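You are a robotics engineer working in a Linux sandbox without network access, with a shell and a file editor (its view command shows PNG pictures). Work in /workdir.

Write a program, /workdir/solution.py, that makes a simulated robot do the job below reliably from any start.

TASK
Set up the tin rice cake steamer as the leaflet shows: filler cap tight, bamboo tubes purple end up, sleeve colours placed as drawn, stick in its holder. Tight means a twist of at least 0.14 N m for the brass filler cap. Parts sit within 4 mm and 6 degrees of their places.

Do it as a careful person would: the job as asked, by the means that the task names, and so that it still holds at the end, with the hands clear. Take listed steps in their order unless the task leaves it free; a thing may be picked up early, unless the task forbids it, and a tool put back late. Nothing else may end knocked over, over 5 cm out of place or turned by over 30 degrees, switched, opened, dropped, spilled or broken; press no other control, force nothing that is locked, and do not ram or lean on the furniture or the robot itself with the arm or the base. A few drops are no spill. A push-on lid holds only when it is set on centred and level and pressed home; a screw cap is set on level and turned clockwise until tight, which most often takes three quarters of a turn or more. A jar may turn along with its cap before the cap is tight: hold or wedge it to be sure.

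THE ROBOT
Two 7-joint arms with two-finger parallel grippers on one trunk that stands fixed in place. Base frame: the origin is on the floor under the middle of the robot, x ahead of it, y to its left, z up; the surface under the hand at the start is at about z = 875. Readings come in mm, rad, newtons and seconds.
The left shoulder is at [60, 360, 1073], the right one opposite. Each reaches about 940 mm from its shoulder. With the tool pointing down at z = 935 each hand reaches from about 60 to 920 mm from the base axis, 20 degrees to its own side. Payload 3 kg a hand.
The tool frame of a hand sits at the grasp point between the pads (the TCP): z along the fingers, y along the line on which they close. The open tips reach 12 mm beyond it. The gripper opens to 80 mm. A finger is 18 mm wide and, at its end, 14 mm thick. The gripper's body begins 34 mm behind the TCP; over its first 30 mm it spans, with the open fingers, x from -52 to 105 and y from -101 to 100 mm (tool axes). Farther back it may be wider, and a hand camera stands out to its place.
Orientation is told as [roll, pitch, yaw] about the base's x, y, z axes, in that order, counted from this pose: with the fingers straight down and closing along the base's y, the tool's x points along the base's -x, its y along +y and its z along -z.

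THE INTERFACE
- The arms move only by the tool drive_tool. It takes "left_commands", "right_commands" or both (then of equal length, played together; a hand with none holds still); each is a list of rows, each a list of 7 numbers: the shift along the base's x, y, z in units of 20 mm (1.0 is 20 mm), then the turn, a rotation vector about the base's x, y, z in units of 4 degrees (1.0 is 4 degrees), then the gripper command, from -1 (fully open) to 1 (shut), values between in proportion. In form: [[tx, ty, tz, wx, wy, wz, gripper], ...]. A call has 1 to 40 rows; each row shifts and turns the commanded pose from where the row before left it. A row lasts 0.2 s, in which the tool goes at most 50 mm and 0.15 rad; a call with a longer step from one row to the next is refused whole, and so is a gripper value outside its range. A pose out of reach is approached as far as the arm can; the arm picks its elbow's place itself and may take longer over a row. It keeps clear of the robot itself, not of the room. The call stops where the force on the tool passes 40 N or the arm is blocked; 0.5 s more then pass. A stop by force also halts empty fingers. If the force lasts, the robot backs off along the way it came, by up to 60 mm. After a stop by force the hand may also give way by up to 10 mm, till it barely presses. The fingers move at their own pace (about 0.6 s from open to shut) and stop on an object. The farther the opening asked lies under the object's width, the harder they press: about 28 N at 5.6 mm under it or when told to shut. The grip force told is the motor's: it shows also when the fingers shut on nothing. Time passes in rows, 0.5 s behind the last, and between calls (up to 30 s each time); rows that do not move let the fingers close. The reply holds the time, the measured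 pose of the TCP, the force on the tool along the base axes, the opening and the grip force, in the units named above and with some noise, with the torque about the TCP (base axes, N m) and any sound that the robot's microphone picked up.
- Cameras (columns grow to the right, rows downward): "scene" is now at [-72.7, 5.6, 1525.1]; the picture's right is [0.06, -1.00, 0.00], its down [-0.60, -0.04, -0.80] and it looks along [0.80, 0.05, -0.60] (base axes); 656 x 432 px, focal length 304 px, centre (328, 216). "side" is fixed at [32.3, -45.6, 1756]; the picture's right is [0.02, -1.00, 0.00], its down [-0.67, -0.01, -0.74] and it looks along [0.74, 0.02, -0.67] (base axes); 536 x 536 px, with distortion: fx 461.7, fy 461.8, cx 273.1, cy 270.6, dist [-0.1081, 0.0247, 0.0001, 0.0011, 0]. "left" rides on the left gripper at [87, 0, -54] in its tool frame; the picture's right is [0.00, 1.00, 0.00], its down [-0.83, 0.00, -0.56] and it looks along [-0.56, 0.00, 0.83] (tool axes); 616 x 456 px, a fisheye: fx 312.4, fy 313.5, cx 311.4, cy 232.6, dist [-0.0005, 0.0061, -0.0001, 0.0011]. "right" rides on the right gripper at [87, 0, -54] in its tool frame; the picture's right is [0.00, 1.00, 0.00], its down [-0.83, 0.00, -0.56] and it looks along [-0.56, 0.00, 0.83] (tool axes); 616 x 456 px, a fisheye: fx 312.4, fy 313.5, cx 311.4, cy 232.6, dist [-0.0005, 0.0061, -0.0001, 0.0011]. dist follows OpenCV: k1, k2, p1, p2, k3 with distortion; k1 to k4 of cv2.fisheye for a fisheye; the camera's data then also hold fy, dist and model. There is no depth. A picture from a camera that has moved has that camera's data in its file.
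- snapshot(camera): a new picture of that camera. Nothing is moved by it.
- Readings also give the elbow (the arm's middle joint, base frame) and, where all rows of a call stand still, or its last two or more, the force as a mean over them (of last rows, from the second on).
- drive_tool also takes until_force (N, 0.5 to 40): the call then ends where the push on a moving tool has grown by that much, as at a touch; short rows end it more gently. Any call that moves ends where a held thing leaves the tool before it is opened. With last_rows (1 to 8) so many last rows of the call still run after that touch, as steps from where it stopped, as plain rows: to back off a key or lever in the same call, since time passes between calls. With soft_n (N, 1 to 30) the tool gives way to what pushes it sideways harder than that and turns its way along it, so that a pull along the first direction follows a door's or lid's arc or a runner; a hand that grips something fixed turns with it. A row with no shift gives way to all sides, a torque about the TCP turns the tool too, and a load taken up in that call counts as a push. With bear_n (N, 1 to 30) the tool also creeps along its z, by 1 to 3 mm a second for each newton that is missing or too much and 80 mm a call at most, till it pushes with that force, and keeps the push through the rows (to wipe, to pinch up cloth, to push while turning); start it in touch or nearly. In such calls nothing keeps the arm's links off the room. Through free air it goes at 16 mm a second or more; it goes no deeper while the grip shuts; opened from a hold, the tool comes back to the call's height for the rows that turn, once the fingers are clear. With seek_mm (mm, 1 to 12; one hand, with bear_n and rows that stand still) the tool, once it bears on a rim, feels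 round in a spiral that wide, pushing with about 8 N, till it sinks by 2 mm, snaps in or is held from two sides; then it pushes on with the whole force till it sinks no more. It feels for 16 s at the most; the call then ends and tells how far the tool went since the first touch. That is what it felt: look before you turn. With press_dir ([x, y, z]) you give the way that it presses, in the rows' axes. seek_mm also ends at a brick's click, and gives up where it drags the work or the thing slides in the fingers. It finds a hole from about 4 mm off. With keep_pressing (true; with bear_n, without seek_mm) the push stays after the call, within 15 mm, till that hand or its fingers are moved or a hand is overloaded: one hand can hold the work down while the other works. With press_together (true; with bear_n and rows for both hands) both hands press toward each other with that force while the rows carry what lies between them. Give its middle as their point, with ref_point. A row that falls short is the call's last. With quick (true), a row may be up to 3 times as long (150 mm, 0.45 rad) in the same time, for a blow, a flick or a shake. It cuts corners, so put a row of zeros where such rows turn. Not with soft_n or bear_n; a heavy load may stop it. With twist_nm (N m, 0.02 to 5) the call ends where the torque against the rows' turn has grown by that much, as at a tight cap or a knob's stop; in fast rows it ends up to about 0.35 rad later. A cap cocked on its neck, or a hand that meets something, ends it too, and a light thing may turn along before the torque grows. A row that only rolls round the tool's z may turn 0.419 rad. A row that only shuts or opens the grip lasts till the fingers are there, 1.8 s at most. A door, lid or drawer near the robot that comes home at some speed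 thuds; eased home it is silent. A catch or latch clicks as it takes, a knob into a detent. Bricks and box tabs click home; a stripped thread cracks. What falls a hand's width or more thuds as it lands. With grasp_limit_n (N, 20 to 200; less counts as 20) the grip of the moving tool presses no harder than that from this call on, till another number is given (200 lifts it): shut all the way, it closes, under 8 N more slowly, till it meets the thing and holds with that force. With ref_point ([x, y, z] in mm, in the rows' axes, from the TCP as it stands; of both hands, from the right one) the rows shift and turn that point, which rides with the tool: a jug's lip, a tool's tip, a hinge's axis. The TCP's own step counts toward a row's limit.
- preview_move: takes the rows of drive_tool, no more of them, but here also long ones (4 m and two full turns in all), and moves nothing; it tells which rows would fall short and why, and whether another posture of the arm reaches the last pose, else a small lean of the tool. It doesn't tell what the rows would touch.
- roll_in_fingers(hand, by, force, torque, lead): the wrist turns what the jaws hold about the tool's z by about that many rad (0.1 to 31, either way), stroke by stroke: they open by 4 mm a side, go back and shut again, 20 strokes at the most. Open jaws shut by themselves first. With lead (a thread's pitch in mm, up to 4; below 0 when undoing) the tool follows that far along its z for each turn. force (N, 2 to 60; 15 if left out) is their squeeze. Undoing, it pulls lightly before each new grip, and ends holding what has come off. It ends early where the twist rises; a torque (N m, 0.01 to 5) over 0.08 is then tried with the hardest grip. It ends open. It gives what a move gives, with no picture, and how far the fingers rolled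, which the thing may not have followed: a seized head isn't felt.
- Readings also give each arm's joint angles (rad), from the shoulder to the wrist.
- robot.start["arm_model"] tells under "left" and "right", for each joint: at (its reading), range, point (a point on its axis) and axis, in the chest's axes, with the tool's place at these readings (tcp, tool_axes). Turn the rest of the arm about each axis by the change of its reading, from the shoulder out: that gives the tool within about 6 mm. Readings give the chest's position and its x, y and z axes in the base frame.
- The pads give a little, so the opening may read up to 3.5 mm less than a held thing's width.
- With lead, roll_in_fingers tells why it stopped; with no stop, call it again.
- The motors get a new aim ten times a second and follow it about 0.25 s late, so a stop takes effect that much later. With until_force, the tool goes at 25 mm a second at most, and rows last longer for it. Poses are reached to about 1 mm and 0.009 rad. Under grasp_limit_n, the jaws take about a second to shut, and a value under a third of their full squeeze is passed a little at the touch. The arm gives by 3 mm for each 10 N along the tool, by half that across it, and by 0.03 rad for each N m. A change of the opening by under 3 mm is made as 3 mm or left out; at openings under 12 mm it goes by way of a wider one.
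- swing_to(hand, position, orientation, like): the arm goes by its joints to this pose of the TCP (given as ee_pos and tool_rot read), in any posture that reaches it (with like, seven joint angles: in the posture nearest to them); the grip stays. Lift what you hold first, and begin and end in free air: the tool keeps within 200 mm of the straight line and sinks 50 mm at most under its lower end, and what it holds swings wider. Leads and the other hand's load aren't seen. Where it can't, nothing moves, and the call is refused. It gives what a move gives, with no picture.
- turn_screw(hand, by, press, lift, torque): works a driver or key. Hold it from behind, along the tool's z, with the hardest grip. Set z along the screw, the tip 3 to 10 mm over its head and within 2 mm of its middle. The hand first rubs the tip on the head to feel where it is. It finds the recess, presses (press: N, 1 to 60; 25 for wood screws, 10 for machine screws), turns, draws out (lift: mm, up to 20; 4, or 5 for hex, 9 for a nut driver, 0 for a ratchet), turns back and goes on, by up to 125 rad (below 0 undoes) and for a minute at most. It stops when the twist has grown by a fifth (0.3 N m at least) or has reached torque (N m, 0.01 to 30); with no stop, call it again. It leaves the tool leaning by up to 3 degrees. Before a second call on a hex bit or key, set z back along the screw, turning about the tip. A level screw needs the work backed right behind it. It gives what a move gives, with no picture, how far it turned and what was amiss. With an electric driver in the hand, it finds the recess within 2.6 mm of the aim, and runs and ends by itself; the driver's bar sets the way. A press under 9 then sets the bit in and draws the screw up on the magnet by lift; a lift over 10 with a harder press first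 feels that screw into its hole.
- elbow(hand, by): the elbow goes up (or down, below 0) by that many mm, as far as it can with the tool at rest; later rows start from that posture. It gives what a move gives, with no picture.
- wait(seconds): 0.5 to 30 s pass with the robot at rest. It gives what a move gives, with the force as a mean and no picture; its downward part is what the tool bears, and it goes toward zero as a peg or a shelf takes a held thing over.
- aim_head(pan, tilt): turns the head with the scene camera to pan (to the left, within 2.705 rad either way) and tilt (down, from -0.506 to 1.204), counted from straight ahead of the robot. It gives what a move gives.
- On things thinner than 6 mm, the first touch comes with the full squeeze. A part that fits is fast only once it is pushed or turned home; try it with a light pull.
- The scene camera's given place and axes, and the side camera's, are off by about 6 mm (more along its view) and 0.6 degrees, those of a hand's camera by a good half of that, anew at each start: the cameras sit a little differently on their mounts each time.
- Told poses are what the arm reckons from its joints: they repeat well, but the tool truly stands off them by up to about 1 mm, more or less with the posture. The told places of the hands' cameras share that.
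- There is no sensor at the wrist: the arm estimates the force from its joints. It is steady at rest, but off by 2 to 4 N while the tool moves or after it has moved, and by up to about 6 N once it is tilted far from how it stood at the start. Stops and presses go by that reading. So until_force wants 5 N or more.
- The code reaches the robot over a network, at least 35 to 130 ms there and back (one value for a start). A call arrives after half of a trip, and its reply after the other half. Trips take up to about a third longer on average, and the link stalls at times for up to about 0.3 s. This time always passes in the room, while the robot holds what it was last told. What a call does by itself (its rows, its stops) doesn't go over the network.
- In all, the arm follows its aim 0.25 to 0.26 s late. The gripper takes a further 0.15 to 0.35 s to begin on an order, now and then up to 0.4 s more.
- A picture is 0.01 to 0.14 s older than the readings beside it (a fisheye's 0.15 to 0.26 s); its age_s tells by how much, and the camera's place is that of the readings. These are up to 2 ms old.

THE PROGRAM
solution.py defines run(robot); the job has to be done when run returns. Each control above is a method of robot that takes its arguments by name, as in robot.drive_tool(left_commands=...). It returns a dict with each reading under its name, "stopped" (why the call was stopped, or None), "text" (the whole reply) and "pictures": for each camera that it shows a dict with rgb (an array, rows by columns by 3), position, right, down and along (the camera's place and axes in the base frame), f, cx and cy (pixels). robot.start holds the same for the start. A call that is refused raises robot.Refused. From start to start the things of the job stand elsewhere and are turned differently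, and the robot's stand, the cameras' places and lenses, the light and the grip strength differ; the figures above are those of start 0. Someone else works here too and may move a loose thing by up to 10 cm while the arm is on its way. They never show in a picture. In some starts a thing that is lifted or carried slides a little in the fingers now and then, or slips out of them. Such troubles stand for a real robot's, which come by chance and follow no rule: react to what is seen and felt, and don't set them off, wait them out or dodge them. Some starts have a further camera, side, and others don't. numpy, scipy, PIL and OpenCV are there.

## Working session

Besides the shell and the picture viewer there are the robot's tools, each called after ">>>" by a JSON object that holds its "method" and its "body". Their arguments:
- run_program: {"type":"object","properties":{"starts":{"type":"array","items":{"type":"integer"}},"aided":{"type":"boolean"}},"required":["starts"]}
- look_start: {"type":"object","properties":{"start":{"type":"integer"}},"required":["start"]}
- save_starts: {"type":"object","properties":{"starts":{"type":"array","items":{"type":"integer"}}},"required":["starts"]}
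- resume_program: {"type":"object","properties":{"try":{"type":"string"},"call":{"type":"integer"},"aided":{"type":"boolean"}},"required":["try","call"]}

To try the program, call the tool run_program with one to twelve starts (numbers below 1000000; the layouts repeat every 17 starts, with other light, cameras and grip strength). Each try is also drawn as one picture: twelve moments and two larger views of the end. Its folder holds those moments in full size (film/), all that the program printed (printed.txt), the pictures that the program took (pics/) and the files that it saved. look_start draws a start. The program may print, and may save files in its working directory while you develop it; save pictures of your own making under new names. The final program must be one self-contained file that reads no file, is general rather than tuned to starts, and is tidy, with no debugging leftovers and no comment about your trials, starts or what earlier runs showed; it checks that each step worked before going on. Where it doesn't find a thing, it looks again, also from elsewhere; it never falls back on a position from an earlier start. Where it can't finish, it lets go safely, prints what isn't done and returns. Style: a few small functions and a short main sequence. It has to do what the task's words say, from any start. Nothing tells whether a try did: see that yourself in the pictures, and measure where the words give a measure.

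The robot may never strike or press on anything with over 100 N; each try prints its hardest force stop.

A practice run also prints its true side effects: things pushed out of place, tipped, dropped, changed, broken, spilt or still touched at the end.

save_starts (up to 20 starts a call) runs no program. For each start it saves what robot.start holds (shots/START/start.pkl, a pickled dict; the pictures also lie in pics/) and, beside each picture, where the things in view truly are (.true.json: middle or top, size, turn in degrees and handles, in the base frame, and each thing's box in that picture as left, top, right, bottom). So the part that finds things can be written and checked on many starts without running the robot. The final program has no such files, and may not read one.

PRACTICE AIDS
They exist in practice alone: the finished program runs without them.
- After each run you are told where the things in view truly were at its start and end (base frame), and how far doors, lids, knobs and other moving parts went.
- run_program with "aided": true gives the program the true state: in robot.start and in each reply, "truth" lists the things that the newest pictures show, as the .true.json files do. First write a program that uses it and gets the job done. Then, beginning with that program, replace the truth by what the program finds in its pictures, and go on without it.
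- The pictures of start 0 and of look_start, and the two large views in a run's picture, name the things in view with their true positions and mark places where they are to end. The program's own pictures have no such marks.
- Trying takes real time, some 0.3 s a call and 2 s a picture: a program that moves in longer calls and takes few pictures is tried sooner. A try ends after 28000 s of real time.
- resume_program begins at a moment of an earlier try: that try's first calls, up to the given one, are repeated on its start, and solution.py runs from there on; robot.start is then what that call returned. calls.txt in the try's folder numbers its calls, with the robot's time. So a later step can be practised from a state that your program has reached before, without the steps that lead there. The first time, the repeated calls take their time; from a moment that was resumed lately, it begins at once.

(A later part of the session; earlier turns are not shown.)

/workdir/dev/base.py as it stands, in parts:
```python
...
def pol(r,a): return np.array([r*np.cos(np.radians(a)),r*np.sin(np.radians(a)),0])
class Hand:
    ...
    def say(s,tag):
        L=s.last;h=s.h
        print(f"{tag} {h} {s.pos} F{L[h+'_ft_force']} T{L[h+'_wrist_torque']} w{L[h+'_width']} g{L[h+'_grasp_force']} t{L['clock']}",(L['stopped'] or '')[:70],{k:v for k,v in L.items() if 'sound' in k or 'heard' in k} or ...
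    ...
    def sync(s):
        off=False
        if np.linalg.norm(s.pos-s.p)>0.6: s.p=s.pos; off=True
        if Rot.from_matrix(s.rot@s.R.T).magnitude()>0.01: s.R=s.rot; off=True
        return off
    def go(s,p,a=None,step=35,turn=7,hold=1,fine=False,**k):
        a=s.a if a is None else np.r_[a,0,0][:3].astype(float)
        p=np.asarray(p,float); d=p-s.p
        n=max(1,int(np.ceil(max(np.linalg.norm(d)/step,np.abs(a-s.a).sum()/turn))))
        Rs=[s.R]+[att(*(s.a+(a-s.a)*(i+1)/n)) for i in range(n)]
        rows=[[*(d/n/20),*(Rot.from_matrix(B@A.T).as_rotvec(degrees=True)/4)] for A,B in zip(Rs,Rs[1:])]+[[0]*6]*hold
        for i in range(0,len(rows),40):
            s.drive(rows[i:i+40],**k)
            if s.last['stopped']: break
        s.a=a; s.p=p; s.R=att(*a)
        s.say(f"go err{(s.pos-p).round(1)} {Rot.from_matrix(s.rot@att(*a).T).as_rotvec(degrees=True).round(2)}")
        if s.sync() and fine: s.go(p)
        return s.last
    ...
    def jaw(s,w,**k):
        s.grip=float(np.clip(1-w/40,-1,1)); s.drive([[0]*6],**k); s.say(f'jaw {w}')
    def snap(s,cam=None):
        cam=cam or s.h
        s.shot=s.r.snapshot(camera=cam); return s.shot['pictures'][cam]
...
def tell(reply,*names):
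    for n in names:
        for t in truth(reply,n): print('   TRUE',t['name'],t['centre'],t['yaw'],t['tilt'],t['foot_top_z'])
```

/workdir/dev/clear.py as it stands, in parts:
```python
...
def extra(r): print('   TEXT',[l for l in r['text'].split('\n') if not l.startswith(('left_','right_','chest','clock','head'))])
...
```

>>> {"method": "run_program", "body": {"starts": [5], "aided": true}}

```text
start 5: the program ran to its end; ended at 85 s after 56 calls; force stops 0; side effects: bumbong cap is still touched; picture: runs/007_start5/film.png
truly, at the start (base frame, mm): tin steamer boiler middle [696.0, 241.0, 935.0], turned -87.0 degrees; tin nozzle lid middle [698.0, -4.0, 898.0], turned -59.0 degrees; bamboo tube middle [741.0, -159.0, 956.0], turned -94.0 degrees; cloth grip sleeve middle [635.0, -187.0, 916.0], turned -94.0 degrees; bamboo tube middle [737.0, -215.0, 956.0], turned -94.0 degrees; cloth grip sleeve middle [630.0, -251.0, 916.0], turned -94.0 degrees; bamboo tube middle [732.0, -271.0, 956.0], turned -94.0 degrees; cloth grip sleeve middle [640.0, -123.0, 916.0], turned -94.0 degrees; push stick middle [727.0, -317.0, 969.0], turned -94.0 degrees; brass filler cap middle [629.0, -305.0, 897.0], turned -94.0 degrees; steamer parts tray middle [689.0, -122.0, 892.0], turned -94.0 degrees; ice block middle [861.0, 188.0, 896.0], turned 180.0 degrees; ice block middle [885.0, 140.0, 896.0], turned 180.0 degrees; ice tub middle [885.0, 165.0, 890.0], turned 180.0 degrees; melamine bowl middle [885.0, 325.0, 903.0], turned 180.0 degrees; ice block middle [909.0, 188.0, 896.0], turned 180.0 degrees
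truly, at the end (base frame, mm): tin steamer boiler middle [697.0, 242.0, 935.0], turned -88.0 degrees; tin nozzle lid middle [698.0, 241.0, 990.0], turned -86.0 degrees; bamboo tube middle [741.0, -159.0, 956.0], turned -94.0 degrees; cloth grip sleeve middle [635.0, -187.0, 916.0], turned -94.0 degrees; bamboo tube middle [737.0, -215.0, 956.0], turned -94.0 degrees; cloth grip sleeve middle [630.0, -251.0, 916.0], turned -94.0 degrees; bamboo tube middle [732.0, -271.0, 956.0], turned -94.0 degrees; cloth grip sleeve middle [640.0, -123.0, 916.0], turned -94.0 degrees; push stick middle [729.0, -316.0, 968.0], turned -94.0 degrees; brass filler cap middle [752.0, 244.0, 1006.0], turned -72.0 degrees; ice block middle [861.0, 188.0, 896.0], turned 180.0 degrees; melamine bowl middle [885.0, 325.0, 903.0], turned 180.0 degrees; ice tub middle [885.0, 165.0, 890.0], turned 180.0 degrees; ice block middle [909.0, 188.0, 896.0], turned 180.0 degrees; ice block middle [885.0, 140.0, 896.0], turned 180.0 degrees; saucer middle [885.0, 485.0, 884.0], turned 180.0 degrees
truly, parts that move: bowl cabinet right drawer slides from 0 (shut) to 328 (open) mm: 0 at the start, 0 to 0 on the way, 0 at the end; bowl cabinet left drawer slides from 0 (shut) to 328 (open) mm: 0 at the start, 0 to 0 on the way, 0 at the end
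0.07, 0.14, 0.17] w45.6 g0.1 t54.2  
go err[-0.3 -0.3  0.5] [ 0.06 -0.1  -0.21] right [ 665.1   17.5 1088.9] F[-0.4, 1.3, 1.3] T[-0.3, 0.02, -0.2] w45.6 g0.0 t56.2  
go err[-0.1 -0.4 -1.2] [-0.   -0.11 -0.17] right [ 499.9 -380.4 1198.8] F[1.8, 2.8, -0.8] T[-0.28, 0.36, -0.06] w45.6 g0.1 t59.8  
choose left [665.  18. 911.] (-50, 0) 18.0 609.0 609.0
jaw 46 left [ 636.4  240.5 1149.3] F[2.3, 2.2, 2.7] T[-0.33, 0.16, 0.1] w46.0 g0.2 t61.1  
go err[-0.1  0.2 -0.5] [ 0.    0.   -0.02] left [ 664.9   18.2 1099.5] F[2.0, 0.1, 0.4] T[0.04, 0.29, -0.08] w46.0 g0.0 t63.5  
go err[ 0.6 -0.3 -0.4] [-0.09 -0.07 -0.42] left [665.6  17.7 979.6] F[2.9, 1.7, 0.2] T[-0.22, 0.28, -0.06] w46.0 g0.0 t65.1  
go err[-0.7  0.4 -0.4] [-0.09 -0.07 -0.42] left [664.3  18.4 979.6] F[2.7, 1.6, 0.1] T[-0.23, 0.26, -0.04] w46.0 g0.1 t66.2  
   TRUE brass filler cap [665.0, 18.0, 897.0] -124.0 0 [881.0, 913.0]
go err[0.6 0.1 0.6] [-0.09 -0.07 -0.42] left [665.6  18.1 935.6] F[1.7, 0.6, 1.7] T[-0.12, 0.26, -0.04] w46.0 g0.0 t67.6  
go err[-0.5 -0.3 -0.4] [-0.09 -0.07 -0.42] left [664.5  17.7 934.6] F[1.4, 0.9, 2.0] T[-0.11, 0.07, 0.03] w46.0 g0.1 t68.6  
go err[0.6 0.  0.4] [-0.09 -0.07 -0.42] left [665.6  18.  911.4] F[1.1, 2.4, 1.3] T[-0.24, 0.19, 0.09] w46.0 g0.2 t70.5  
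jaw 0 left [665.4  18.4 911.1] F[1.9, 2.6, 0.5] T[-0.39, 0.09, 0.0] w30.4 g40.1 t72.2  
go err[-0.5  0.6 -0.4] [-0.07  0.09 -0.42] left [ 664.5   18.6 1059.6] F[1.5, -0.1, 0.3] T[0.04, 0.17, -0.15] w30.4 g39.9 t74.0  
   TRUE brass filler cap [665.0, 19.0, 1045.0] -124.0 0 [1029.0, 1061.0]
go err[0.3 0.3 0.7] [ 0.23 -0.1  -0.42] left [ 751.2  244.2 1060.7] F[1.6, 0.4, -0.4] T[-0.11, 0.23, -0.02] w30.4 g40.5 t76.6  
go err[ 0.1 -0.2 -0.5] [ 0.23 -0.05 -0.48] left [ 751.   243.7 1034.5] F[3.0, 1.6, -0.1] T[-0.14, 0.46, 0.03] w30.4 g40.2 t77.6  
   TRUE brass filler cap [752.0, 244.0, 1020.0] -72.0 0 [1004.0, 1037.0]
   TRUE tin steamer boiler [698.0, 242.0, 935.0] -88.0 0 [875.0, 995.0]
go err[-0.3  0.8  0.1] [-0.03  0.12 -0.12] right [ 548.9   66.9 1064.1] F[-2.2, -0.5, 0.6] T[0.08, -0.06, -0.2] w45.6 g0.1 t81.4  
go err[ 0.5 -0.5 14.5] [ 0.12 -0.17 -0.48] left [ 751.4  243.4 1019.5] F[2.4, 1.6, 1.2] T[-0.31, 0.12, 0.08] w30.4 g40.1 t84.3 stopped in row 11 (left hand): the force on the tool changed by as muc 
   TRUE brass filler cap [752.0, 244.0, 1006.0] -72.0 0 [990.0, 1022.0]
   TRUE tin steamer boiler [697.0, 242.0, 935.0] -88.0 0 [875.0, 995.0]
   TRUE tin nozzle lid [698.0, 241.0, 990.0] -86.0 0 [973.0, 1007.0]
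```

```bash
cd /workdir; D=$(ls -d runs/* | tail -1); head -n -12 $D/printed.txt | grep -v "^go err\[.0\.. .0\.. .0\..\]" | cut -c1-170 ; tail -3 $D/calls.txt; ls $D/pics | grep png | tr '\n' ' '
```

```text
jaw 16 left [ 609.2  210.2 1176. ] F[2.3, 0.5, -0.3] T[-0.07, 0.23, 0.0] w16.4 g0.0 t3.1  
go err[0.3 0.6 0. ] [-0.11  0.13 -0.04] left [ 670.4  -20.1 1100. ] F[3.0, 1.2, 1.2] T[-0.08, 0.3, -0.14] w16.4 g0.1 t5.9  
go err[0.3 0.  0.5] [-0.21  0.07  0.07] left [670.4 -20.7 910.5] F[1.1, 0.0, 2.7] T[-0.05, 0.09, 0.12] w16.4 g0.0 t11.3  
jaw 0 left [670.4 -20.6 910.6] F[1.3, -0.6, 2.7] T[0.0, 0.05, 0.02] w7.0 g39.8 t12.5  
   TRUE tin nozzle lid [700.0, -3.0, 898.0] -59.0 0 [881.0, 915.0]
   TRUE tin nozzle lid [700.0, -4.0, 1038.0] -59.0 0 [1021.0, 1055.0]
   TRUE tin nozzle lid [698.0, 241.0, 1018.0] -87.0 0 [1000.0, 1035.0]
   TRUE tin steamer boiler [696.0, 241.0, 935.0] -87.0 0 [875.0, 995.0]
go err[ 0.5 -0.7  7.8] [ 1.25 -0.33  0.15] left [ 664.   238.6 1002.8] F[1.6, -0.1, -2.4] T[0.07, 0.21, 0.11] w6.6 g39.8 t23.1 stopped in row 13 (left hand): the force on
   TRUE tin nozzle lid [698.0, 241.0, 991.0] -86.0 0 [973.0, 1009.0]
   TRUE tin steamer boiler [698.0, 242.0, 935.0] -88.0 0 [875.0, 995.0]
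jaw 16 left [ 664.   238.4 1003. ] F[1.7, 0.0, -0.4] T[0.03, 0.21, 0.04] w16.8 g0.1 t24.5  
go err[-0.1  0.4  1. ] [-0.08 -0.    0.08] left [ 663.9  239.  1083.8] F[2.7, 0.8, 1.5] T[-0.01, 0.2, -0.13] w16.8 g0.1 t25.9  
   TRUE tin nozzle lid [698.0, 241.0, 990.0] -86.0 0 [973.0, 1007.0]
   TRUE tin steamer boiler [698.0, 242.0, 935.0] -88.0 0 [875.0, 995.0]
jaw 80 left [ 664.   238.9 1083.7] F[2.6, 0.9, 1.5] T[-0.02, 0.2, -0.13] w80.0 g0.0 t27.5  
choose right [ 629. -305.  908.] (60, 20) 8.9 447.0 447.0
jaw 46 right [ 500.5 -379.6 1200. ] F[-1.2, 0.2, -0.1] T[-0.05, -0.05, 0.01] w46.0 g0.1 t32.6  
go err[0.  0.  0.5] [-0.    0.   -0.13] right [ 629.  -305.   980.5] F[0.7, -0.4, 0.5] T[0.05, 0.11, 0.11] w46.0 g0.0 t37.5  
go err[ 0.6 -0.6  1. ] [-0.    0.   -0.13] right [ 629.6 -305.6  909. ] F[-1.3, -0.4, 1.1] T[0.06, -0.02, 0.1] w46.0 g0.1 t41.5  
jaw 0 right [ 629.7 -305.4  908.8] F[-1.0, -0.5, 1.1] T[0.05, 0.02, 0.11] w30.8 g40.1 t43.4  
   TRUE brass filler cap [630.0, -305.0, 897.0] -94.0 0 [881.0, 913.0]
choose right [665.  18. 908.] (30, 20) 12.6 560.0 560.0
go err[0.7 0.9 0.5] [ 0.06 -0.1  -0.21] right [ 665.7   18.9 1100.5] F[0.1, 0.3, 0.9] T[-0.13, 0.0, -0.06] w30.8 g40.0 t48.6  
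go err[ 0.4 -0.2  6.4] [ 0.06 -0.1  -0.21] right [665.4  17.8 908.4] F[-0.2, 0.0, 1.9] T[-0.07, 0.13, 0.16] w30.8 g39.1 t52.9 stopped in row 8 (right hand): the force on 
jaw 46 right [665.4  17.8 908.3] F[0.0, 0.1, 2.0] T[-0.07, 0.14, 0.17] w45.6 g0.1 t54.2  
go err[-0.1 -0.4 -1.2] [-0.   -0.11 -0.17] right [ 499.9 -380.4 1198.8] F[1.8, 2.8, -0.8] T[-0.28, 0.36, -0.06] w45.6 g0.1 t59.8  
choose left [665.  18. 911.] (-50, 0) 18.0 609.0 609.0
jaw 46 left [ 636.4  240.5 1149.3] F[2.3, 2.2, 2.7] T[-0.33, 0.16, 0.1] w46.0 g0.2 t61.1  
   TRUE brass filler cap [665.0, 18.0, 897.0] -124.0 0 [881.0, 913.0]
go err[0.6 0.1 0.6] [-0.09 -0.07 -0.42] left [665.6  18.1 935.6] F[1.7, 0.6, 1.7] T[-0.12, 0.26, -0.04] w46.0 g0.0 t67.6  
go err[0.6 0.  0.4] [-0.09 -0.07 -0.42] left [665.6  18.  911.4] F[1.1, 2.4, 1.3] T[-0.24, 0.19, 0.09] w46.0 g0.2 t70.5  
54 84.3 s drive_tool
55 84.5 s snapshot
56 84.6 s snapshot
000_left.png 000_right.png 000_scene.png 000_side.png 007_left.png 011_left.png 013_left.png 018_left.png 021_left.png 024_left.png 028_left.png 033_right.png 037_right.png 053_left.png 060_left.png 064_left.png 066_right.png 069_left.png 070_right.png 
```

```bash
cd /workdir
sed -i 's/np.linalg.norm(s.pos-s.p)>0.6/np.linalg.norm(s.pos-s.p)>1.6 or s.last["stopped"]/; s/magnitude()>0.01/magnitude()>0.015/; s/+\[\[0\]\*6\]\*hold/+[[0]*6]*(3 if fine else hold)/' dev/base.py
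cat > dev/e5.py <<'EOF'
def run(robot):
    L=Hand(robot,'left',(3,0,0)); L.grip=1.; R=Hand(robot,'right',(50,48,0))
    for i in range(3):
        L.last=robot.roll_in_fingers(hand='left',by=4,force=15,torque=0.25,lead=2); L.say('roll'); extra(L.last); print(L.last['left_tool_rot'])
        R.snap(); tell(R.shot,'cap','boiler','lid')
    L.snap()
EOF
cat dev/base.py dev/clear.py dev/e5.py > solution.py
```

```text
(no output)
```

>>> {"method": "resume_program", "body": {"try": "007_start5", "call": 54, "aided": true}}

```text
start 5: the program ran to its end; ended at 143 s after 7 calls; force stops 0; side effects: none; picture: runs/008_start5/film.png
truly, at the start (base frame, mm): tin steamer boiler middle [696.0, 241.0, 935.0], turned -87.0 degrees; tin nozzle lid middle [698.0, -4.0, 898.0], turned -59.0 degrees; bamboo tube middle [741.0, -159.0, 956.0], turned -94.0 degrees; cloth grip sleeve middle [635.0, -187.0, 916.0], turned -94.0 degrees; bamboo tube middle [737.0, -215.0, 956.0], turned -94.0 degrees; cloth grip sleeve middle [630.0, -251.0, 916.0], turned -94.0 degrees; bamboo tube middle [732.0, -271.0, 956.0], turned -94.0 degrees; cloth grip sleeve middle [640.0, -123.0, 916.0], turned -94.0 degrees; push stick middle [727.0, -317.0, 969.0], turned -94.0 degrees; brass filler cap middle [629.0, -305.0, 897.0], turned -94.0 degrees; steamer parts tray middle [689.0, -122.0, 892.0], turned -94.0 degrees; ice block middle [861.0, 188.0, 896.0], turned 180.0 degrees; ice block middle [885.0, 140.0, 896.0], turned 180.0 degrees; ice tub middle [885.0, 165.0, 890.0], turned 180.0 degrees; melamine bowl middle [885.0, 325.0, 903.0], turned 180.0 degrees; ice block middle [909.0, 188.0, 896.0], turned 180.0 degrees
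truly, at the end (base frame, mm): tin steamer boiler middle [695.0, 240.0, 935.0], turned -87.0 degrees; tin nozzle lid middle [694.0, 240.0, 990.0], turned -85.0 degrees; bamboo tube middle [741.0, -159.0, 956.0], turned -94.0 degrees; cloth grip sleeve middle [635.0, -187.0, 916.0], turned -94.0 degrees; bamboo tube middle [737.0, -215.0, 956.0], turned -94.0 degrees; cloth grip sleeve middle [630.0, -251.0, 916.0], turned -94.0 degrees; bamboo tube middle [732.0, -271.0, 956.0], turned -94.0 degrees; cloth grip sleeve middle [640.0, -123.0, 916.0], turned -94.0 degrees; push stick middle [729.0, -316.0, 968.0], turned -94.0 degrees; brass filler cap middle [750.0, 244.0, 1002.0], turned -39.0 degrees; ice block middle [861.0, 188.0, 896.0], turned 180.0 degrees; melamine bowl middle [885.0, 325.0, 903.0], turned 180.0 degrees; ice tub middle [885.0, 165.0, 890.0], turned 180.0 degrees; ice block middle [909.0, 188.0, 896.0], turned 180.0 degrees; ice block middle [885.0, 140.0, 896.0], turned 180.0 degrees; saucer middle [885.0, 485.0, 884.0], turned 180.0 degrees
truly, parts that move: bowl cabinet right drawer slides from 0 (shut) to 328 (open) mm: 0 at the start, 0 to 0 on the way, 0 at the end; bowl cabinet left drawer slides from 0 (shut) to 328 (open) mm: 0 at the start, 0 to 0 on the way, 0 at the end
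roll left [ 750.8  243.7 1018.9] F[3.7, 4.0, 1.1] T[-0.28, 0.34, -0.06] w48.0 g0.1 t102.9  
   TEXT ['fingers rolled: 3.997', 'strokes: 3']
[0.0, -0.002, -0.791]
   TRUE brass filler cap [750.0, 244.0, 1004.0] 60.0 0 [988.0, 1020.0]
   TRUE tin steamer boiler [695.0, 241.0, 935.0] -87.0 0 [875.0, 995.0]
   TRUE tin nozzle lid [695.0, 240.0, 990.0] -86.0 0 [973.0, 1007.0]
roll left [ 750.2  243.7 1017.4] F[3.5, -0.9, 2.0] T[0.11, 0.42, 0.11] w48.0 g0.2 t122.9  
   TEXT ['fingers rolled: 3.997', 'strokes: 3']
[0.0, 0.004, -1.63]
   TRUE brass filler cap [750.0, 244.0, 1003.0] -169.0 0 [987.0, 1019.0]
   TRUE tin steamer boiler [696.0, 241.0, 935.0] -87.0 0 [875.0, 995.0]
   TRUE tin nozzle lid [695.0, 239.0, 990.0] -87.0 0 [973.0, 1007.0]
roll left [ 748.7  242.4 1016.4] F[1.8, -0.3, 1.4] T[0.01, 0.13, -0.05] w48.0 g0.2 t142.9  
   TEXT ['fingers rolled: 3.997', 'strokes: 3']
[0.002, 0.005, -2.471]
   TRUE brass filler cap [750.0, 244.0, 1002.0] -39.0 0 [986.0, 1018.0]
   TRUE tin steamer boiler [695.0, 240.0, 935.0] -87.0 0 [875.0, 995.0]
   TRUE tin nozzle lid [694.0, 240.0, 990.0] -85.0 0 [973.0, 1007.0]
```

```bash
cd /workdir; cat runs/008_start5/calls.txt | tail -8; cat > dev/e5.py <<'EOF'
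def run(robot):
    L=Hand(robot,'left',(-141,0,0)); R=Hand(robot,'right',(50,48,0))
    L.grip=1-48/40
    L.go(L.p,(0,0))
    for i in range(2):
        L.last=robot.roll_in_fingers(hand='left',by=14,force=15,torque=0.25,lead=2); L.say('roll'); extra(L.last); print(L.last['left_tool_rot'])
        R.snap(); tell(R.shot,'cap','boiler','lid')
    L.snap()
EOF
cat dev/base.py dev/clear.py dev/e5.py > solution.py
```

```text
54 84.3 s drive_tool
55 102.9 s roll_in_fingers
56 103.0 s snapshot
57 122.9 s roll_in_fingers
58 123.1 s snapshot
59 142.9 s roll_in_fingers
60 143.0 s snapshot
61 143.2 s snapshot
```

>>> {"method": "resume_program", "body": {"try": "008_start5", "call": 59, "aided": true}}

```text
start 5: the program ran to its end; ended at 200 s after 6 calls; force stops 0; side effects: bumbong lid is still touched; picture: runs/009_start5/film.png
truly, at the start (base frame, mm): tin steamer boiler middle [696.0, 241.0, 935.0], turned -87.0 degrees; tin nozzle lid middle [698.0, -4.0, 898.0], turned -59.0 degrees; bamboo tube middle [741.0, -159.0, 956.0], turned -94.0 degrees; cloth grip sleeve middle [635.0, -187.0, 916.0], turned -94.0 degrees; bamboo tube middle [737.0, -215.0, 956.0], turned -94.0 degrees; cloth grip sleeve middle [630.0, -251.0, 916.0], turned -94.0 degrees; bamboo tube middle [732.0, -271.0, 956.0], turned -94.0 degrees; cloth grip sleeve middle [640.0, -123.0, 916.0], turned -94.0 degrees; push stick middle [727.0, -317.0, 969.0], turned -94.0 degrees; brass filler cap middle [629.0, -305.0, 897.0], turned -94.0 degrees; steamer parts tray middle [689.0, -122.0, 892.0], turned -94.0 degrees; ice block middle [861.0, 188.0, 896.0], turned 180.0 degrees; ice block middle [885.0, 140.0, 896.0], turned 180.0 degrees; ice tub middle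 [885.0, 165.0, 890.0], turned 180.0 degrees; melamine bowl middle [885.0, 325.0, 903.0], turned 180.0 degrees; ice block middle [909.0, 188.0, 896.0], turned 180.0 degrees
truly, at the end (base frame, mm): tin steamer boiler middle [695.0, 248.0, 935.0], turned -97.0 degrees; tin nozzle lid middle [694.0, 247.0, 990.0], turned -97.0 degrees; bamboo tube middle [741.0, -159.0, 956.0], turned -94.0 degrees; cloth grip sleeve middle [635.0, -187.0, 916.0], turned -94.0 degrees; bamboo tube middle [737.0, -215.0, 956.0], turned -94.0 degrees; cloth grip sleeve middle [630.0, -251.0, 916.0], turned -94.0 degrees; bamboo tube middle [732.0, -271.0, 956.0], turned -94.0 degrees; cloth grip sleeve middle [640.0, -123.0, 916.0], turned -94.0 degrees; push stick middle [729.0, -316.0, 968.0], turned -94.0 degrees; brass filler cap middle [749.0, 241.0, 1000.0], turned -79.0 degrees; ice block middle [861.0, 188.0, 896.0], turned 180.0 degrees; melamine bowl middle [885.0, 325.0, 903.0], turned 180.0 degrees; ice tub middle [885.0, 165.0, 890.0], turned 180.0 degrees; ice block middle [909.0, 188.0, 896.0], turned 180.0 degrees; ice block middle [885.0, 140.0, 896.0], turned 180.0 degrees; saucer middle [885.0, 485.0, 884.0], turned 180.0 degrees
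go err[0.  0.2 0.1] [0.   0.11 0.  ] left [ 748.8  242.6 1016.3] F[1.7, 2.1, 1.2] T[-0.16, 0.12, -0.08] w48.0 g0.1 t147.9  
roll left [ 749.2  240.5 1014.8] F[2.3, 2.1, 0.1] T[-0.2, 0.19, -0.12] w48.0 g0.1 t186.4 the twist at the wrist rose to the torque asked for 
   TEXT ['fingers rolled: 6.877', 'strokes: 5', 'stopped: the twist at the wrist rose to the torque asked for']
[-0.005, 0.003, -0.759]
   TRUE brass filler cap [749.0, 242.0, 1000.0] -75.0 0 [984.0, 1016.0]
   TRUE tin steamer boiler [694.0, 243.0, 935.0] -92.0 0 [875.0, 995.0]
   TRUE tin nozzle lid [694.0, 242.0, 990.0] -92.0 0 [973.0, 1007.0]
roll left [ 749.1  240.1 1014.8] F[0.7, 0.1, -1.1] T[0.07, 0.12, -0.02] w48.0 g0.0 t199.8 the twist at the wrist rose to the torque asked for 
   TEXT ['fingers rolled: 0.035', 'strokes: 2', 'stopped: the twist at the wrist rose to the torque asked for']
[-0.003, 0.003, -0.901]
   TRUE brass filler cap [749.0, 241.0, 1000.0] -79.0 0 [984.0, 1016.0]
   TRUE tin steamer boiler [695.0, 248.0, 935.0] -97.0 0 [875.0, 995.0]
   TRUE tin nozzle lid [694.0, 247.0, 990.0] -97.0 0 [973.0, 1007.0]
```

```bash
cd /workdir
tail -8 runs/009_start5/calls.txt; cat > dev/e5.py <<'EOF'
def run(robot):
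    L=Hand(robot,'left',(-141,0,0)); R=Hand(robot,'right',(50,48,0))
    L.grip=1-48/40; R.grip=1-45.6/40
    L.jaw(38); L.go(L.p+[0,0,4],(60,0),fine=True)
    B=np.array([695,240,0.]); by=3
    H=B+pol(96.3+4,by-129.7)
    R.jaw(36)
    R.go(H+pol(-50,50)+Z*990,(50,55)); R.go(H+Z*945,step=6,until_force=8); R.snap(); R.jaw(0); R.snap(); tell(R.shot,'cap','boiler','lid')
    L.jaw(0)
    for k in range(40):
        L.go(L.p,(L.a[0]-6,0),turn=3,twist_nm=0.6); 
        if L.last['stopped']: break
        if k==27: break
    R.snap(); tell(R.shot,'cap','boiler','lid')
EOF
cat dev/base.py dev/clear.py dev/e5.py > solution.py
```

```text
58 123.1 s snapshot
59 142.9 s roll_in_fingers
60 147.9 s drive_tool
61 186.4 s roll_in_fingers
62 186.5 s snapshot
63 199.8 s roll_in_fingers
64 199.9 s snapshot
65 200.1 s snapshot
```

>>> {"method": "resume_program", "body": {"try": "008_start5", "call": 59, "aided": true}}

```text
start 5: the program ran to its end; ended at 196 s after 38 calls; force stops 0; side effects: bumbong pot is still touched; bumbong cap is still touched; picture: runs/010_start5/film.png
truly, at the start (base frame, mm): tin steamer boiler middle [696.0, 241.0, 935.0], turned -87.0 degrees; tin nozzle lid middle [698.0, -4.0, 898.0], turned -59.0 degrees; bamboo tube middle [741.0, -159.0, 956.0], turned -94.0 degrees; cloth grip sleeve middle [635.0, -187.0, 916.0], turned -94.0 degrees; bamboo tube middle [737.0, -215.0, 956.0], turned -94.0 degrees; cloth grip sleeve middle [630.0, -251.0, 916.0], turned -94.0 degrees; bamboo tube middle [732.0, -271.0, 956.0], turned -94.0 degrees; cloth grip sleeve middle [640.0, -123.0, 916.0], turned -94.0 degrees; push stick middle [727.0, -317.0, 969.0], turned -94.0 degrees; brass filler cap middle [629.0, -305.0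, 897.0], turned -94.0 degrees; steamer parts tray middle [689.0, -122.0, 892.0], turned -94.0 degrees; ice block middle [861.0, 188.0, 896.0], turned 180.0 degrees; ice block middle [885.0, 140.0, 896.0], turned 180.0 degrees; ice tub middle [885.0, 165.0, 890.0], turned 180.0 degrees; melamine bowl middle [885.0, 325.0, 903.0], turned 180.0 degrees; ice block middle [909.0, 188.0, 896.0], turned 180.0 degrees
truly, at the end (base frame, mm): tin steamer boiler middle [695.0, 240.0, 935.0], turned -87.0 degrees; tin nozzle lid middle [695.0, 240.0, 990.0], turned -86.0 degrees; bamboo tube middle [741.0, -159.0, 956.0], turned -94.0 degrees; cloth grip sleeve middle [635.0, -187.0, 916.0], turned -94.0 degrees; bamboo tube middle [737.0, -215.0, 956.0], turned -94.0 degrees; cloth grip sleeve middle [630.0, -251.0, 916.0], turned -94.0 degrees; bamboo tube middle [732.0, -271.0, 956.0], turned -94.0 degrees; cloth grip sleeve middle [640.0, -123.0, 916.0], turned -94.0 degrees; push stick middle [729.0, -316.0, 968.0], turned -94.0 degrees; brass filler cap middle [750.0, 243.0, 1001.0], turned 153.0 degrees; ice block middle [861.0, 188.0, 896.0], turned 180.0 degrees; melamine bowl middle [885.0, 325.0, 903.0], turned 180.0 degrees; ice tub middle [885.0, 165.0, 890.0], turned 180.0 degrees; ice block middle [909.0, 188.0, 896.0], turned 180.0 degrees; ice block middle [885.0, 140.0, 896.0], turned 180.0 degrees; saucer middle [885.0, 485.0, 884.0], turned 180.0 degrees
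.27] left [ 748.7  242.8 1019. ] F[1.6, 1.0, 2.3] T[0.04, 0.04, -0.02] w30.4 g40.1 t173.7  
go err[ 0.1  0.3 -1.2] [-0.36  0.25  0.2 ] left [ 748.9  242.7 1019. ] F[1.1, 2.1, 1.8] T[-0.07, 0.06, -0.02] w30.4 g39.6 t174.9  
go err[ 0.2  0.4 -1.2] [-0.33  0.29  0.41] left [ 749.   242.8 1019. ] F[2.0, 0.0, -1.0] T[-0.12, 0.05, -0.06] w30.4 g39.8 t176.1  
go err[ 0.2  0.4 -1.3] [-0.3   0.32  0.28] left [ 749.   242.8 1018.9] F[1.9, 0.7, -0.4] T[0.03, 0.35, -0.13] w30.4 g40.1 t177.3  
go err[ 0.2  0.5 -1.3] [-0.23  0.4   0.21] left [ 749.   242.9 1018.9] F[2.5, 0.1, -1.3] T[-0.08, 0.12, -0.05] w30.4 g40.1 t178.6  
go err[ 0.4  0.5 -1.3] [-0.16  0.47  0.19] left [ 749.2  242.9 1018.9] F[-0.2, 3.1, -0.5] T[-0.11, 0.14, -0.08] w30.4 g40.3 t179.8  
go err[ 0.7  0.2 -1.4] [-0.18  0.4   0.12] left [ 749.5  242.6 1018.8] F[1.8, 0.8, 0.0] T[-0.07, 0.08, -0.06] w30.4 g40.3 t181.0  
go err[ 0.4  0.4 -1.4] [-0.02  0.37  0.1 ] left [ 749.2  242.8 1018.8] F[4.7, 2.2, 0.4] T[-0.07, 0.16, 0.0] w30.4 g40.1 t182.2  
go err[ 0.5  0.5 -1.4] [-0.05  0.46  0.09] left [ 749.3  242.9 1018.8] F[2.8, 2.2, 0.6] T[-0.2, 0.3, -0.13] w30.4 g39.5 t184.2  
go err[ 0.6  0.4 -1.3] [ 0.06  0.36 -0.1 ] left [ 749.4  242.8 1018.9] F[4.2, 3.5, 0.2] T[-0.14, 0.04, 0.02] w30.4 g40.0 t185.5  
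go err[ 0.5  0.6 -1.4] [0.14 0.38 0.11] left [ 749.3  243.  1018.8] F[4.4, 3.3, 0.7] T[-0.25, 0.18, -0.05] w30.4 g40.2 t186.7  
go err[ 0.1  0.  -0.1] [0.18 0.36 0.27] left [ 749.4  243.  1018.7] F[8.0, 3.7, 0.6] T[-0.27, 0.22, 0.04] w30.4 g39.8 t187.9  
go err[0.2 0.4 0. ] [0.18 0.27 0.08] left [ 749.5  243.4 1018.8] F[5.2, 3.6, 2.3] T[-0.1, 0.25, 0.05] w30.4 g40.7 t189.2  
go err[ 0.4  0.6 -0.1] [0.21 0.2  0.29] left [ 749.7  243.6 1018.7] F[4.9, 2.7, 0.9] T[-0.15, 0.26, -0.05] w30.4 g39.9 t190.4  
go err[0.6 0.4 0. ] [0.29 0.17 0.1 ] left [ 749.9  243.4 1018.8] F[5.7, 2.0, -0.6] T[-0.06, 0.24, -0.13] w30.4 g39.9 t191.7  
go err[ 0.9  0.4 -0.1] [0.3  0.14 0.26] left [ 750.2  243.4 1018.7] F[3.9, 0.8, -0.4] T[0.0, 0.01, -0.08] w30.4 g39.5 t192.9  
go err[0.9 0.3 0. ] [ 0.33  0.16 -0.04] left [ 750.2  243.3 1018.8] F[5.3, 3.0, 0.2] T[-0.1, -0.26, -0.12] w30.4 g40.1 t194.1  
go err[ 1.2  0.3 -0.3] [0.36 0.18 0.11] left [ 750.5  243.3 1018.5] F[5.2, 3.1, -0.4] T[-0.04, -0.04, -0.02] w30.4 g40.0 t195.3  
   TRUE brass filler cap [750.0, 243.0, 1001.0] 153.0 0 [985.0, 1017.0]
   TRUE tin steamer boiler [695.0, 240.0, 935.0] -87.0 0 [875.0, 995.0]
   TRUE tin nozzle lid [695.0, 240.0, 990.0] -86.0 0 [973.0, 1007.0]
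```

```bash
cd /workdir; D=$(ls -d runs/* | tail -1); head -n 22 $D/printed.txt | cut -c1-170 ; tail -3 $D/calls.txt; ls $D/pics | grep png | tr '\n' ' '
```

```text
jaw 38 left [ 748.9  242.6 1016.4] F[1.3, -0.1, 1.8] T[-0.18, 0.08, -0.06] w37.8 g0.1 t143.9  
go err[ 0.4 -0.2 -0.7] [-0.4  -0.23  0.1 ] left [ 749.2  242.2 1019.5] F[2.7, 0.1, 0.4] T[-0.05, 0.38, 0.04] w37.8 g0.1 t151.0  
jaw 36 right [ 549.2   66.5 1064.4] F[-1.7, -0.9, 1.0] T[0.0, 0.17, -0.24] w35.9 g0.0 t152.0  
go err[0.1 0.2 0.1] [ 0.13  0.06 -0.14] right [603.  121.5 990.1] F[-0.3, 0.8, 1.6] T[-0.07, 0.17, -0.15] w35.9 g0.1 t153.6  
go err[-0.4  0.  -0.4] [ 0.13  0.06 -0.14] right [634.7 159.6 944.6] F[-2.3, 0.6, 1.2] T[-0.05, 0.03, -0.3] w35.9 g0.1 t157.2  
jaw 0 right [634.7 159.6 944.5] F[-3.1, -0.8, 1.2] T[0.21, -0.05, -0.22] w16.8 g40.4 t158.6  
   TRUE brass filler cap [750.0, 244.0, 1002.0] -39.0 0 [986.0, 1018.0]
   TRUE tin steamer boiler [695.0, 241.0, 935.0] -87.0 0 [875.0, 995.0]
   TRUE tin nozzle lid [694.0, 241.0, 990.0] -86.0 0 [973.0, 1007.0]
jaw 0 left [ 749.1  242.2 1019.5] F[1.6, 0.6, -0.5] T[0.11, 0.32, 0.06] w30.4 g39.8 t160.1  
go err[ 0.2 -0.1 -0.7] [-0.42 -0.19  0.03] left [ 749.   242.3 1019.5] F[1.6, 0.4, -0.1] T[0.03, 0.2, -0.12] w30.4 g40.8 t161.3  
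go err[ 0.1 -0.1 -0.7] [-0.4  -0.18  0.13] left [ 748.9  242.3 1019.5] F[1.3, 0.5, 1.4] T[-0.01, -0.04, 0.01] w30.4 g40.2 t162.6  
go err[ 0.   0.  -0.7] [-0.45 -0.1   0.29] left [ 748.8  242.4 1019.5] F[0.8, -0.3, 0.4] T[-0.06, 0.07, -0.06] w30.4 g39.6 t163.9  
go err[ 0.   0.  -0.8] [-0.46 -0.05 -0.13] left [ 748.8  242.4 1019.4] F[1.7, -1.3, 0.0] T[0.23, 0.14, -0.09] w30.4 g40.7 t165.1  
go err[-0.1  0.2 -0.8] [-0.46 -0.    0.02] left [ 748.7  242.6 1019.4] F[1.7, -1.9, 0.8] T[0.24, 0.29, 0.02] w30.4 g40.1 t166.3  
go err[-0.1  0.2 -0.8] [-0.46  0.05  0.18] left [ 748.7  242.6 1019.4] F[2.8, -0.3, 0.3] T[-0.07, 0.11, 0.09] w30.4 g39.4 t167.6  
go err[ 0.1  0.1 -0.9] [-0.43  0.04  0.22] left [ 748.9  242.5 1019.3] F[2.8, -0.5, 0.7] T[0.07, 0.22, -0.13] w30.4 g39.8 t168.8  
go err[ 0.   0.2 -0.9] [-0.44  0.14  0.09] left [ 748.8  242.6 1019.3] F[2.6, -0.2, 2.3] T[0.12, 0.45, -0.04] w30.4 g39.4 t170.0  
go err[ 0.   0.3 -0.9] [-0.42  0.13  0.3 ] left [ 748.8  242.7 1019.3] F[3.4, -0.8, 0.6] T[0.08, 0.2, 0.07] w30.4 g40.3 t171.2  
go err[ 0.1  0.3 -1. ] [-0.29  0.23  0.17] left [ 748.9  242.7 1019.2] F[-1.1, 1.0, 2.6] T[0.08, 0.17, 0.0] w30.4 g40.1 t172.5  
go err[-0.1  0.4 -1.2] [-0.38  0.27  0.27] left [ 748.7  242.8 1019. ] F[1.6, 1.0, 2.3] T[0.04, 0.04, -0.02] w30.4 g40.1 t173.7  
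go err[ 0.1  0.3 -1.2] [-0.36  0.25  0.2 ] left [ 748.9  242.7 1019. ] F[1.1, 2.1, 1.8] T[-0.07, 0.06, -0.02] w30.4 g39.6 t174.9  
95 194.1 s drive_tool
96 195.3 s drive_tool
97 195.5 s snapshot
086_right.png 088_right.png 122_right.png 
```

```bash
cd /workdir; cat > dev/e5.py <<'EOF'
def run(robot):
    L=Hand(robot,'left',(-108,0,0)); R=Hand(robot,'right',(50,55,0))
    L.grip=1; R.grip=1
    L.jaw(38); L.go(L.p,(60,0),fine=True); L.jaw(0)
    L.go(L.p-Z*1,(-130,0),turn=12,twist_nm=0.4,hold=4); R.snap(); tell(R.shot,'cap')
    L.jaw(38); L.go(L.p,(0,0),fine=True); L.jaw(0)
    for k in range(16):
        L.go(L.p,(L.a[0]-4,0),turn=2,hold=5); R.snap(); tell(R.shot,'cap')
        if abs(L.last['left_wrist_torque'][2])>0.55: break
    extra(L.last)
    L.jaw(38); L.go(L.p,hold=5); R.jaw(36); R.snap(); tell(R.shot,'cap','boiler','lid')
EOF
cat dev/base.py dev/clear.py dev/e5.py > solution.py
```

```text
(no output)
```

>>> {"method": "resume_program", "body": {"try": "010_start5", "call": 96, "aided": true}}

```text
start 5: the program ran to its end; ended at 257 s after 45 calls; force stops 0; side effects: none; picture: runs/011_start5/film.png
truly, at the start (base frame, mm): tin steamer boiler middle [696.0, 241.0, 935.0], turned -87.0 degrees; tin nozzle lid middle [698.0, -4.0, 898.0], turned -59.0 degrees; bamboo tube middle [741.0, -159.0, 956.0], turned -94.0 degrees; cloth grip sleeve middle [635.0, -187.0, 916.0], turned -94.0 degrees; bamboo tube middle [737.0, -215.0, 956.0], turned -94.0 degrees; cloth grip sleeve middle [630.0, -251.0, 916.0], turned -94.0 degrees; bamboo tube middle [732.0, -271.0, 956.0], turned -94.0 degrees; cloth grip sleeve middle [640.0, -123.0, 916.0], turned -94.0 degrees; push stick middle [727.0, -317.0, 969.0], turned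 -94.0 degrees; brass filler cap middle [629.0, -305.0, 897.0], turned -94.0 degrees; steamer parts tray middle [689.0, -122.0, 892.0], turned -94.0 degrees; ice block middle [861.0, 188.0, 896.0], turned 180.0 degrees; ice block middle [885.0, 140.0, 896.0], turned 180.0 degrees; ice tub middle [885.0, 165.0, 890.0], turned 180.0 degrees; melamine bowl middle [885.0, 325.0, 903.0], turned 180.0 degrees; ice block middle [909.0, 188.0, 896.0], turned 180.0 degrees
truly, at the end (base frame, mm): tin steamer boiler middle [698.0, 239.0, 935.0], turned -89.0 degrees; tin nozzle lid middle [697.0, 239.0, 990.0], turned -88.0 degrees; bamboo tube middle [741.0, -159.0, 956.0], turned -94.0 degrees; cloth grip sleeve middle [635.0, -187.0, 916.0], turned -94.0 degrees; bamboo tube middle [737.0, -215.0, 956.0], turned -94.0 degrees; cloth grip sleeve middle [630.0, -251.0, 916.0], turned -94.0 degrees; bamboo tube middle [732.0, -271.0, 956.0], turned -94.0 degrees; cloth grip sleeve middle [640.0, -123.0, 916.0], turned -94.0 degrees; push stick middle [729.0, -316.0, 968.0], turned -94.0 degrees; brass filler cap middle [753.0, 240.0, 1000.0], turned -72.0 degrees; ice block middle [861.0, 188.0, 896.0], turned 180.0 degrees; melamine bowl middle [885.0, 325.0, 903.0], turned 180.0 degrees; ice tub middle [885.0, 165.0, 890.0], turned 180.0 degrees; ice block middle [909.0, 188.0, 896.0], turned 180.0 degrees; ice block middle [885.0, 140.0, 896.0], turned 180.0 degrees; saucer middle [885.0, 485.0, 884.0], turned 180.0 degrees

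   TRUE brass filler cap [750.0, 244.0, 1000.0] -64.0 0 [984.0, 1016.0]
go err[ 0.  -0.5 -1.2] [-0.09 -0.15  0.6 ] left [ 750.5  243.  1016.2] F[2.2, -2.5, 0.1] T[0.06, 0.12, 0.14] w30.4 g40.1 t235.6  
   TRUE brass filler cap [750.0, 244.0, 1000.0] -68.0 0 [984.0, 1016.0]
go err[ 0.  -0.5 -1.2] [-0.1  -0.14  0.76] left [ 750.5  243.  1016.2] F[0.5, -0.4, 0.0] T[-0.19, 0.0, 0.47] w30.4 g40.0 t237.8  
   TRUE brass filler cap [750.0, 244.0, 1000.0] -71.0 0 [984.0, 1016.0]
go err[-0.1 -0.7 -1.2] [-0.15 -0.18  0.29] left [ 750.4  242.8 1016.2] F[1.4, 0.3, 0.6] T[-0.12, 0.03, 0.26] w30.4 g40.1 t240.0  
   TRUE brass filler cap [751.0, 243.0, 1000.0] -71.0 0 [984.0, 1016.0]
go err[ 0.2 -0.9 -1.1] [-0.2  -0.21  0.51] left [ 750.7  242.6 1016.3] F[3.0, -1.9, 1.0] T[-0.2, 0.16, 0.39] w30.4 g39.6 t242.2  
   TRUE brass filler cap [751.0, 243.0, 1000.0] -71.0 0 [984.0, 1016.0]
go err[-0.1 -0.6 -1.1] [-0.21 -0.19  0.79] left [ 750.4  242.9 1016.3] F[2.1, -0.3, 0.2] T[-0.11, 0.14, 0.37] w30.4 g40.0 t244.4  
   TRUE brass filler cap [751.0, 243.0, 1000.0] -71.0 0 [984.0, 1016.0]
go err[-0.1 -0.6 -1.1] [-0.3  -0.09  1.01] left [ 750.4  242.9 1016.3] F[2.5, 0.1, 0.9] T[-0.17, 0.19, 0.5] w30.4 g39.5 t246.6  
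   TRUE brass filler cap [752.0, 242.0, 1000.0] -72.0 0 [984.0, 1016.0]
go err[ 0.  -0.7 -1.1] [ 0.14  0.1  -0.38] left [ 750.5  242.8 1016.3] F[2.4, -0.2, 1.6] T[-0.11, 0.09, 0.36] w30.4 g40.0 t248.7  
   TRUE brass filler cap [752.0, 241.0, 1000.0] -72.0 0 [984.0, 1016.0]
go err[ 0.  -0.5 -1.1] [ 0.2   0.11 -0.33] left [ 750.5  243.  1016.3] F[2.6, -0.2, -0.3] T[-0.01, -0.04, 0.27] w30.4 g40.1 t250.9  
   TRUE brass filler cap [752.0, 241.0, 1000.0] -72.0 0 [984.0, 1016.0]
go err[ 0.2 -0.4 -1. ] [ 0.15  0.07 -0.4 ] left [ 750.7  243.1 1016.4] F[3.6, 1.6, 0.5] T[-0.15, 0.02, 0.26] w30.4 g40.3 t253.1  
   TRUE brass filler cap [753.0, 240.0, 1000.0] -73.0 0 [984.0, 1016.0]
   TEXT ["left joints allow a turn about the tool's z of: [2.967, -3.142]"]
jaw 38 left [ 750.7  243.  1016.4] F[1.7, 1.5, 0.9] T[-0.06, 0.09, -0.05] w38.2 g0.2 t254.4  
go err[ 0.2 -0.5 -1. ] [ 0.16  0.07 -0.92] left [ 750.7  243.  1016.4] F[1.6, 1.5, 0.9] T[-0.06, 0.09, -0.05] w38.2 g0.0 t256.2  
jaw 36 right [635.1 159.3 944.2] F[-1.3, -0.2, 1.5] T[-0.1, 0.01, -0.3] w35.9 g0.1 t257.3  
   TRUE brass filler cap [753.0, 240.0, 1000.0] -72.0 0 [984.0, 1016.0]
   TRUE tin steamer boiler [698.0, 239.0, 935.0] -89.0 0 [875.0, 995.0]
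   TRUE tin nozzle lid [697.0, 239.0, 990.0] -88.0 0 [973.0, 1007.0]
```

```bash
cd /workdir; D=$(ls -d runs/* | tail -1); head -n 14 $D/printed.txt | cut -c1-170 ; tail -3 $D/calls.txt
```

```text
jaw 38 left [ 750.4  243.5 1017.5] F[0.8, 1.3, 0.0] T[-0.08, 0.09, -0.05] w38.2 g0.1 t197.7  
go err[-1.5 -0.8  1.1] [ 0.09 -0.19 -0.18] left [ 749.   242.7 1019.5] F[0.9, -0.1, 0.3] T[0.1, 0.07, -0.03] w38.2 g0.1 t203.8  
go err[0.3 0.1 0.1] [ 0.09 -0.19 -0.18] left [ 750.8  243.6 1018.5] F[0.8, -0.8, 0.7] T[-0.07, 0.06, -0.07] w38.2 g0.0 t204.8  
jaw 0 left [ 750.8  243.5 1018.6] F[0.0, -0.4, 1.4] T[-0.08, 0.07, -0.07] w30.0 g39.7 t206.0  
go err[-0.7 -1.  -0.1] [-0.16  0.43 -0.29] left [ 749.8  242.5 1017.3] F[-2.5, -0.5, 3.9] T[-0.21, 0.11, -0.03] w30.0 g40.4 t210.7  
   TRUE brass filler cap [751.0, 244.0, 1000.0] -37.0 0 [984.0, 1016.0]
jaw 38 left [ 750.8  243.2 1016.3] F[0.8, 1.5, 1.7] T[-0.26, 0.05, 0.02] w38.2 g0.0 t212.1  
go err[ 0.5 -0.2 -1. ] [-0.   -0.17 -0.23] left [ 751.   243.3 1016.4] F[2.8, 0.6, 0.0] T[0.0, 0.34, -0.09] w38.2 g0.1 t217.1  
jaw 0 left [ 751.   243.2 1016.4] F[3.1, 0.2, 0.0] T[0.01, 0.33, -0.13] w30.4 g40.3 t218.3  
go err[ 0.4 -0.3 -1. ] [-0.01 -0.17 -0.01] left [ 750.9  243.2 1016.4] F[2.7, -0.2, -0.7] T[-0.03, 0.25, -0.16] w30.4 g40.3 t220.4  
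   TRUE brass filler cap [750.0, 244.0, 1000.0] -40.0 0 [984.0, 1016.0]
go err[ 0.4 -0.4 -1.1] [-0.03 -0.23 -0.02] left [ 750.9  243.1 1016.3] F[2.1, 0.1, -0.1] T[-0.07, 0.21, 0.07] w30.4 g40.2 t222.6  
   TRUE brass filler cap [750.0, 244.0, 1000.0] -44.0 0 [984.0, 1016.0]
go err[ 0.4 -0.5 -1.1] [-0.05 -0.22  0.2 ] left [ 750.9  243.  1016.3] F[3.7, 0.1, -0.8] T[-0.06, 0.29, 0.07] w30.4 g40.2 t224.7  
139 256.2 s drive_tool
140 257.3 s drive_tool
141 257.4 s snapshot
```

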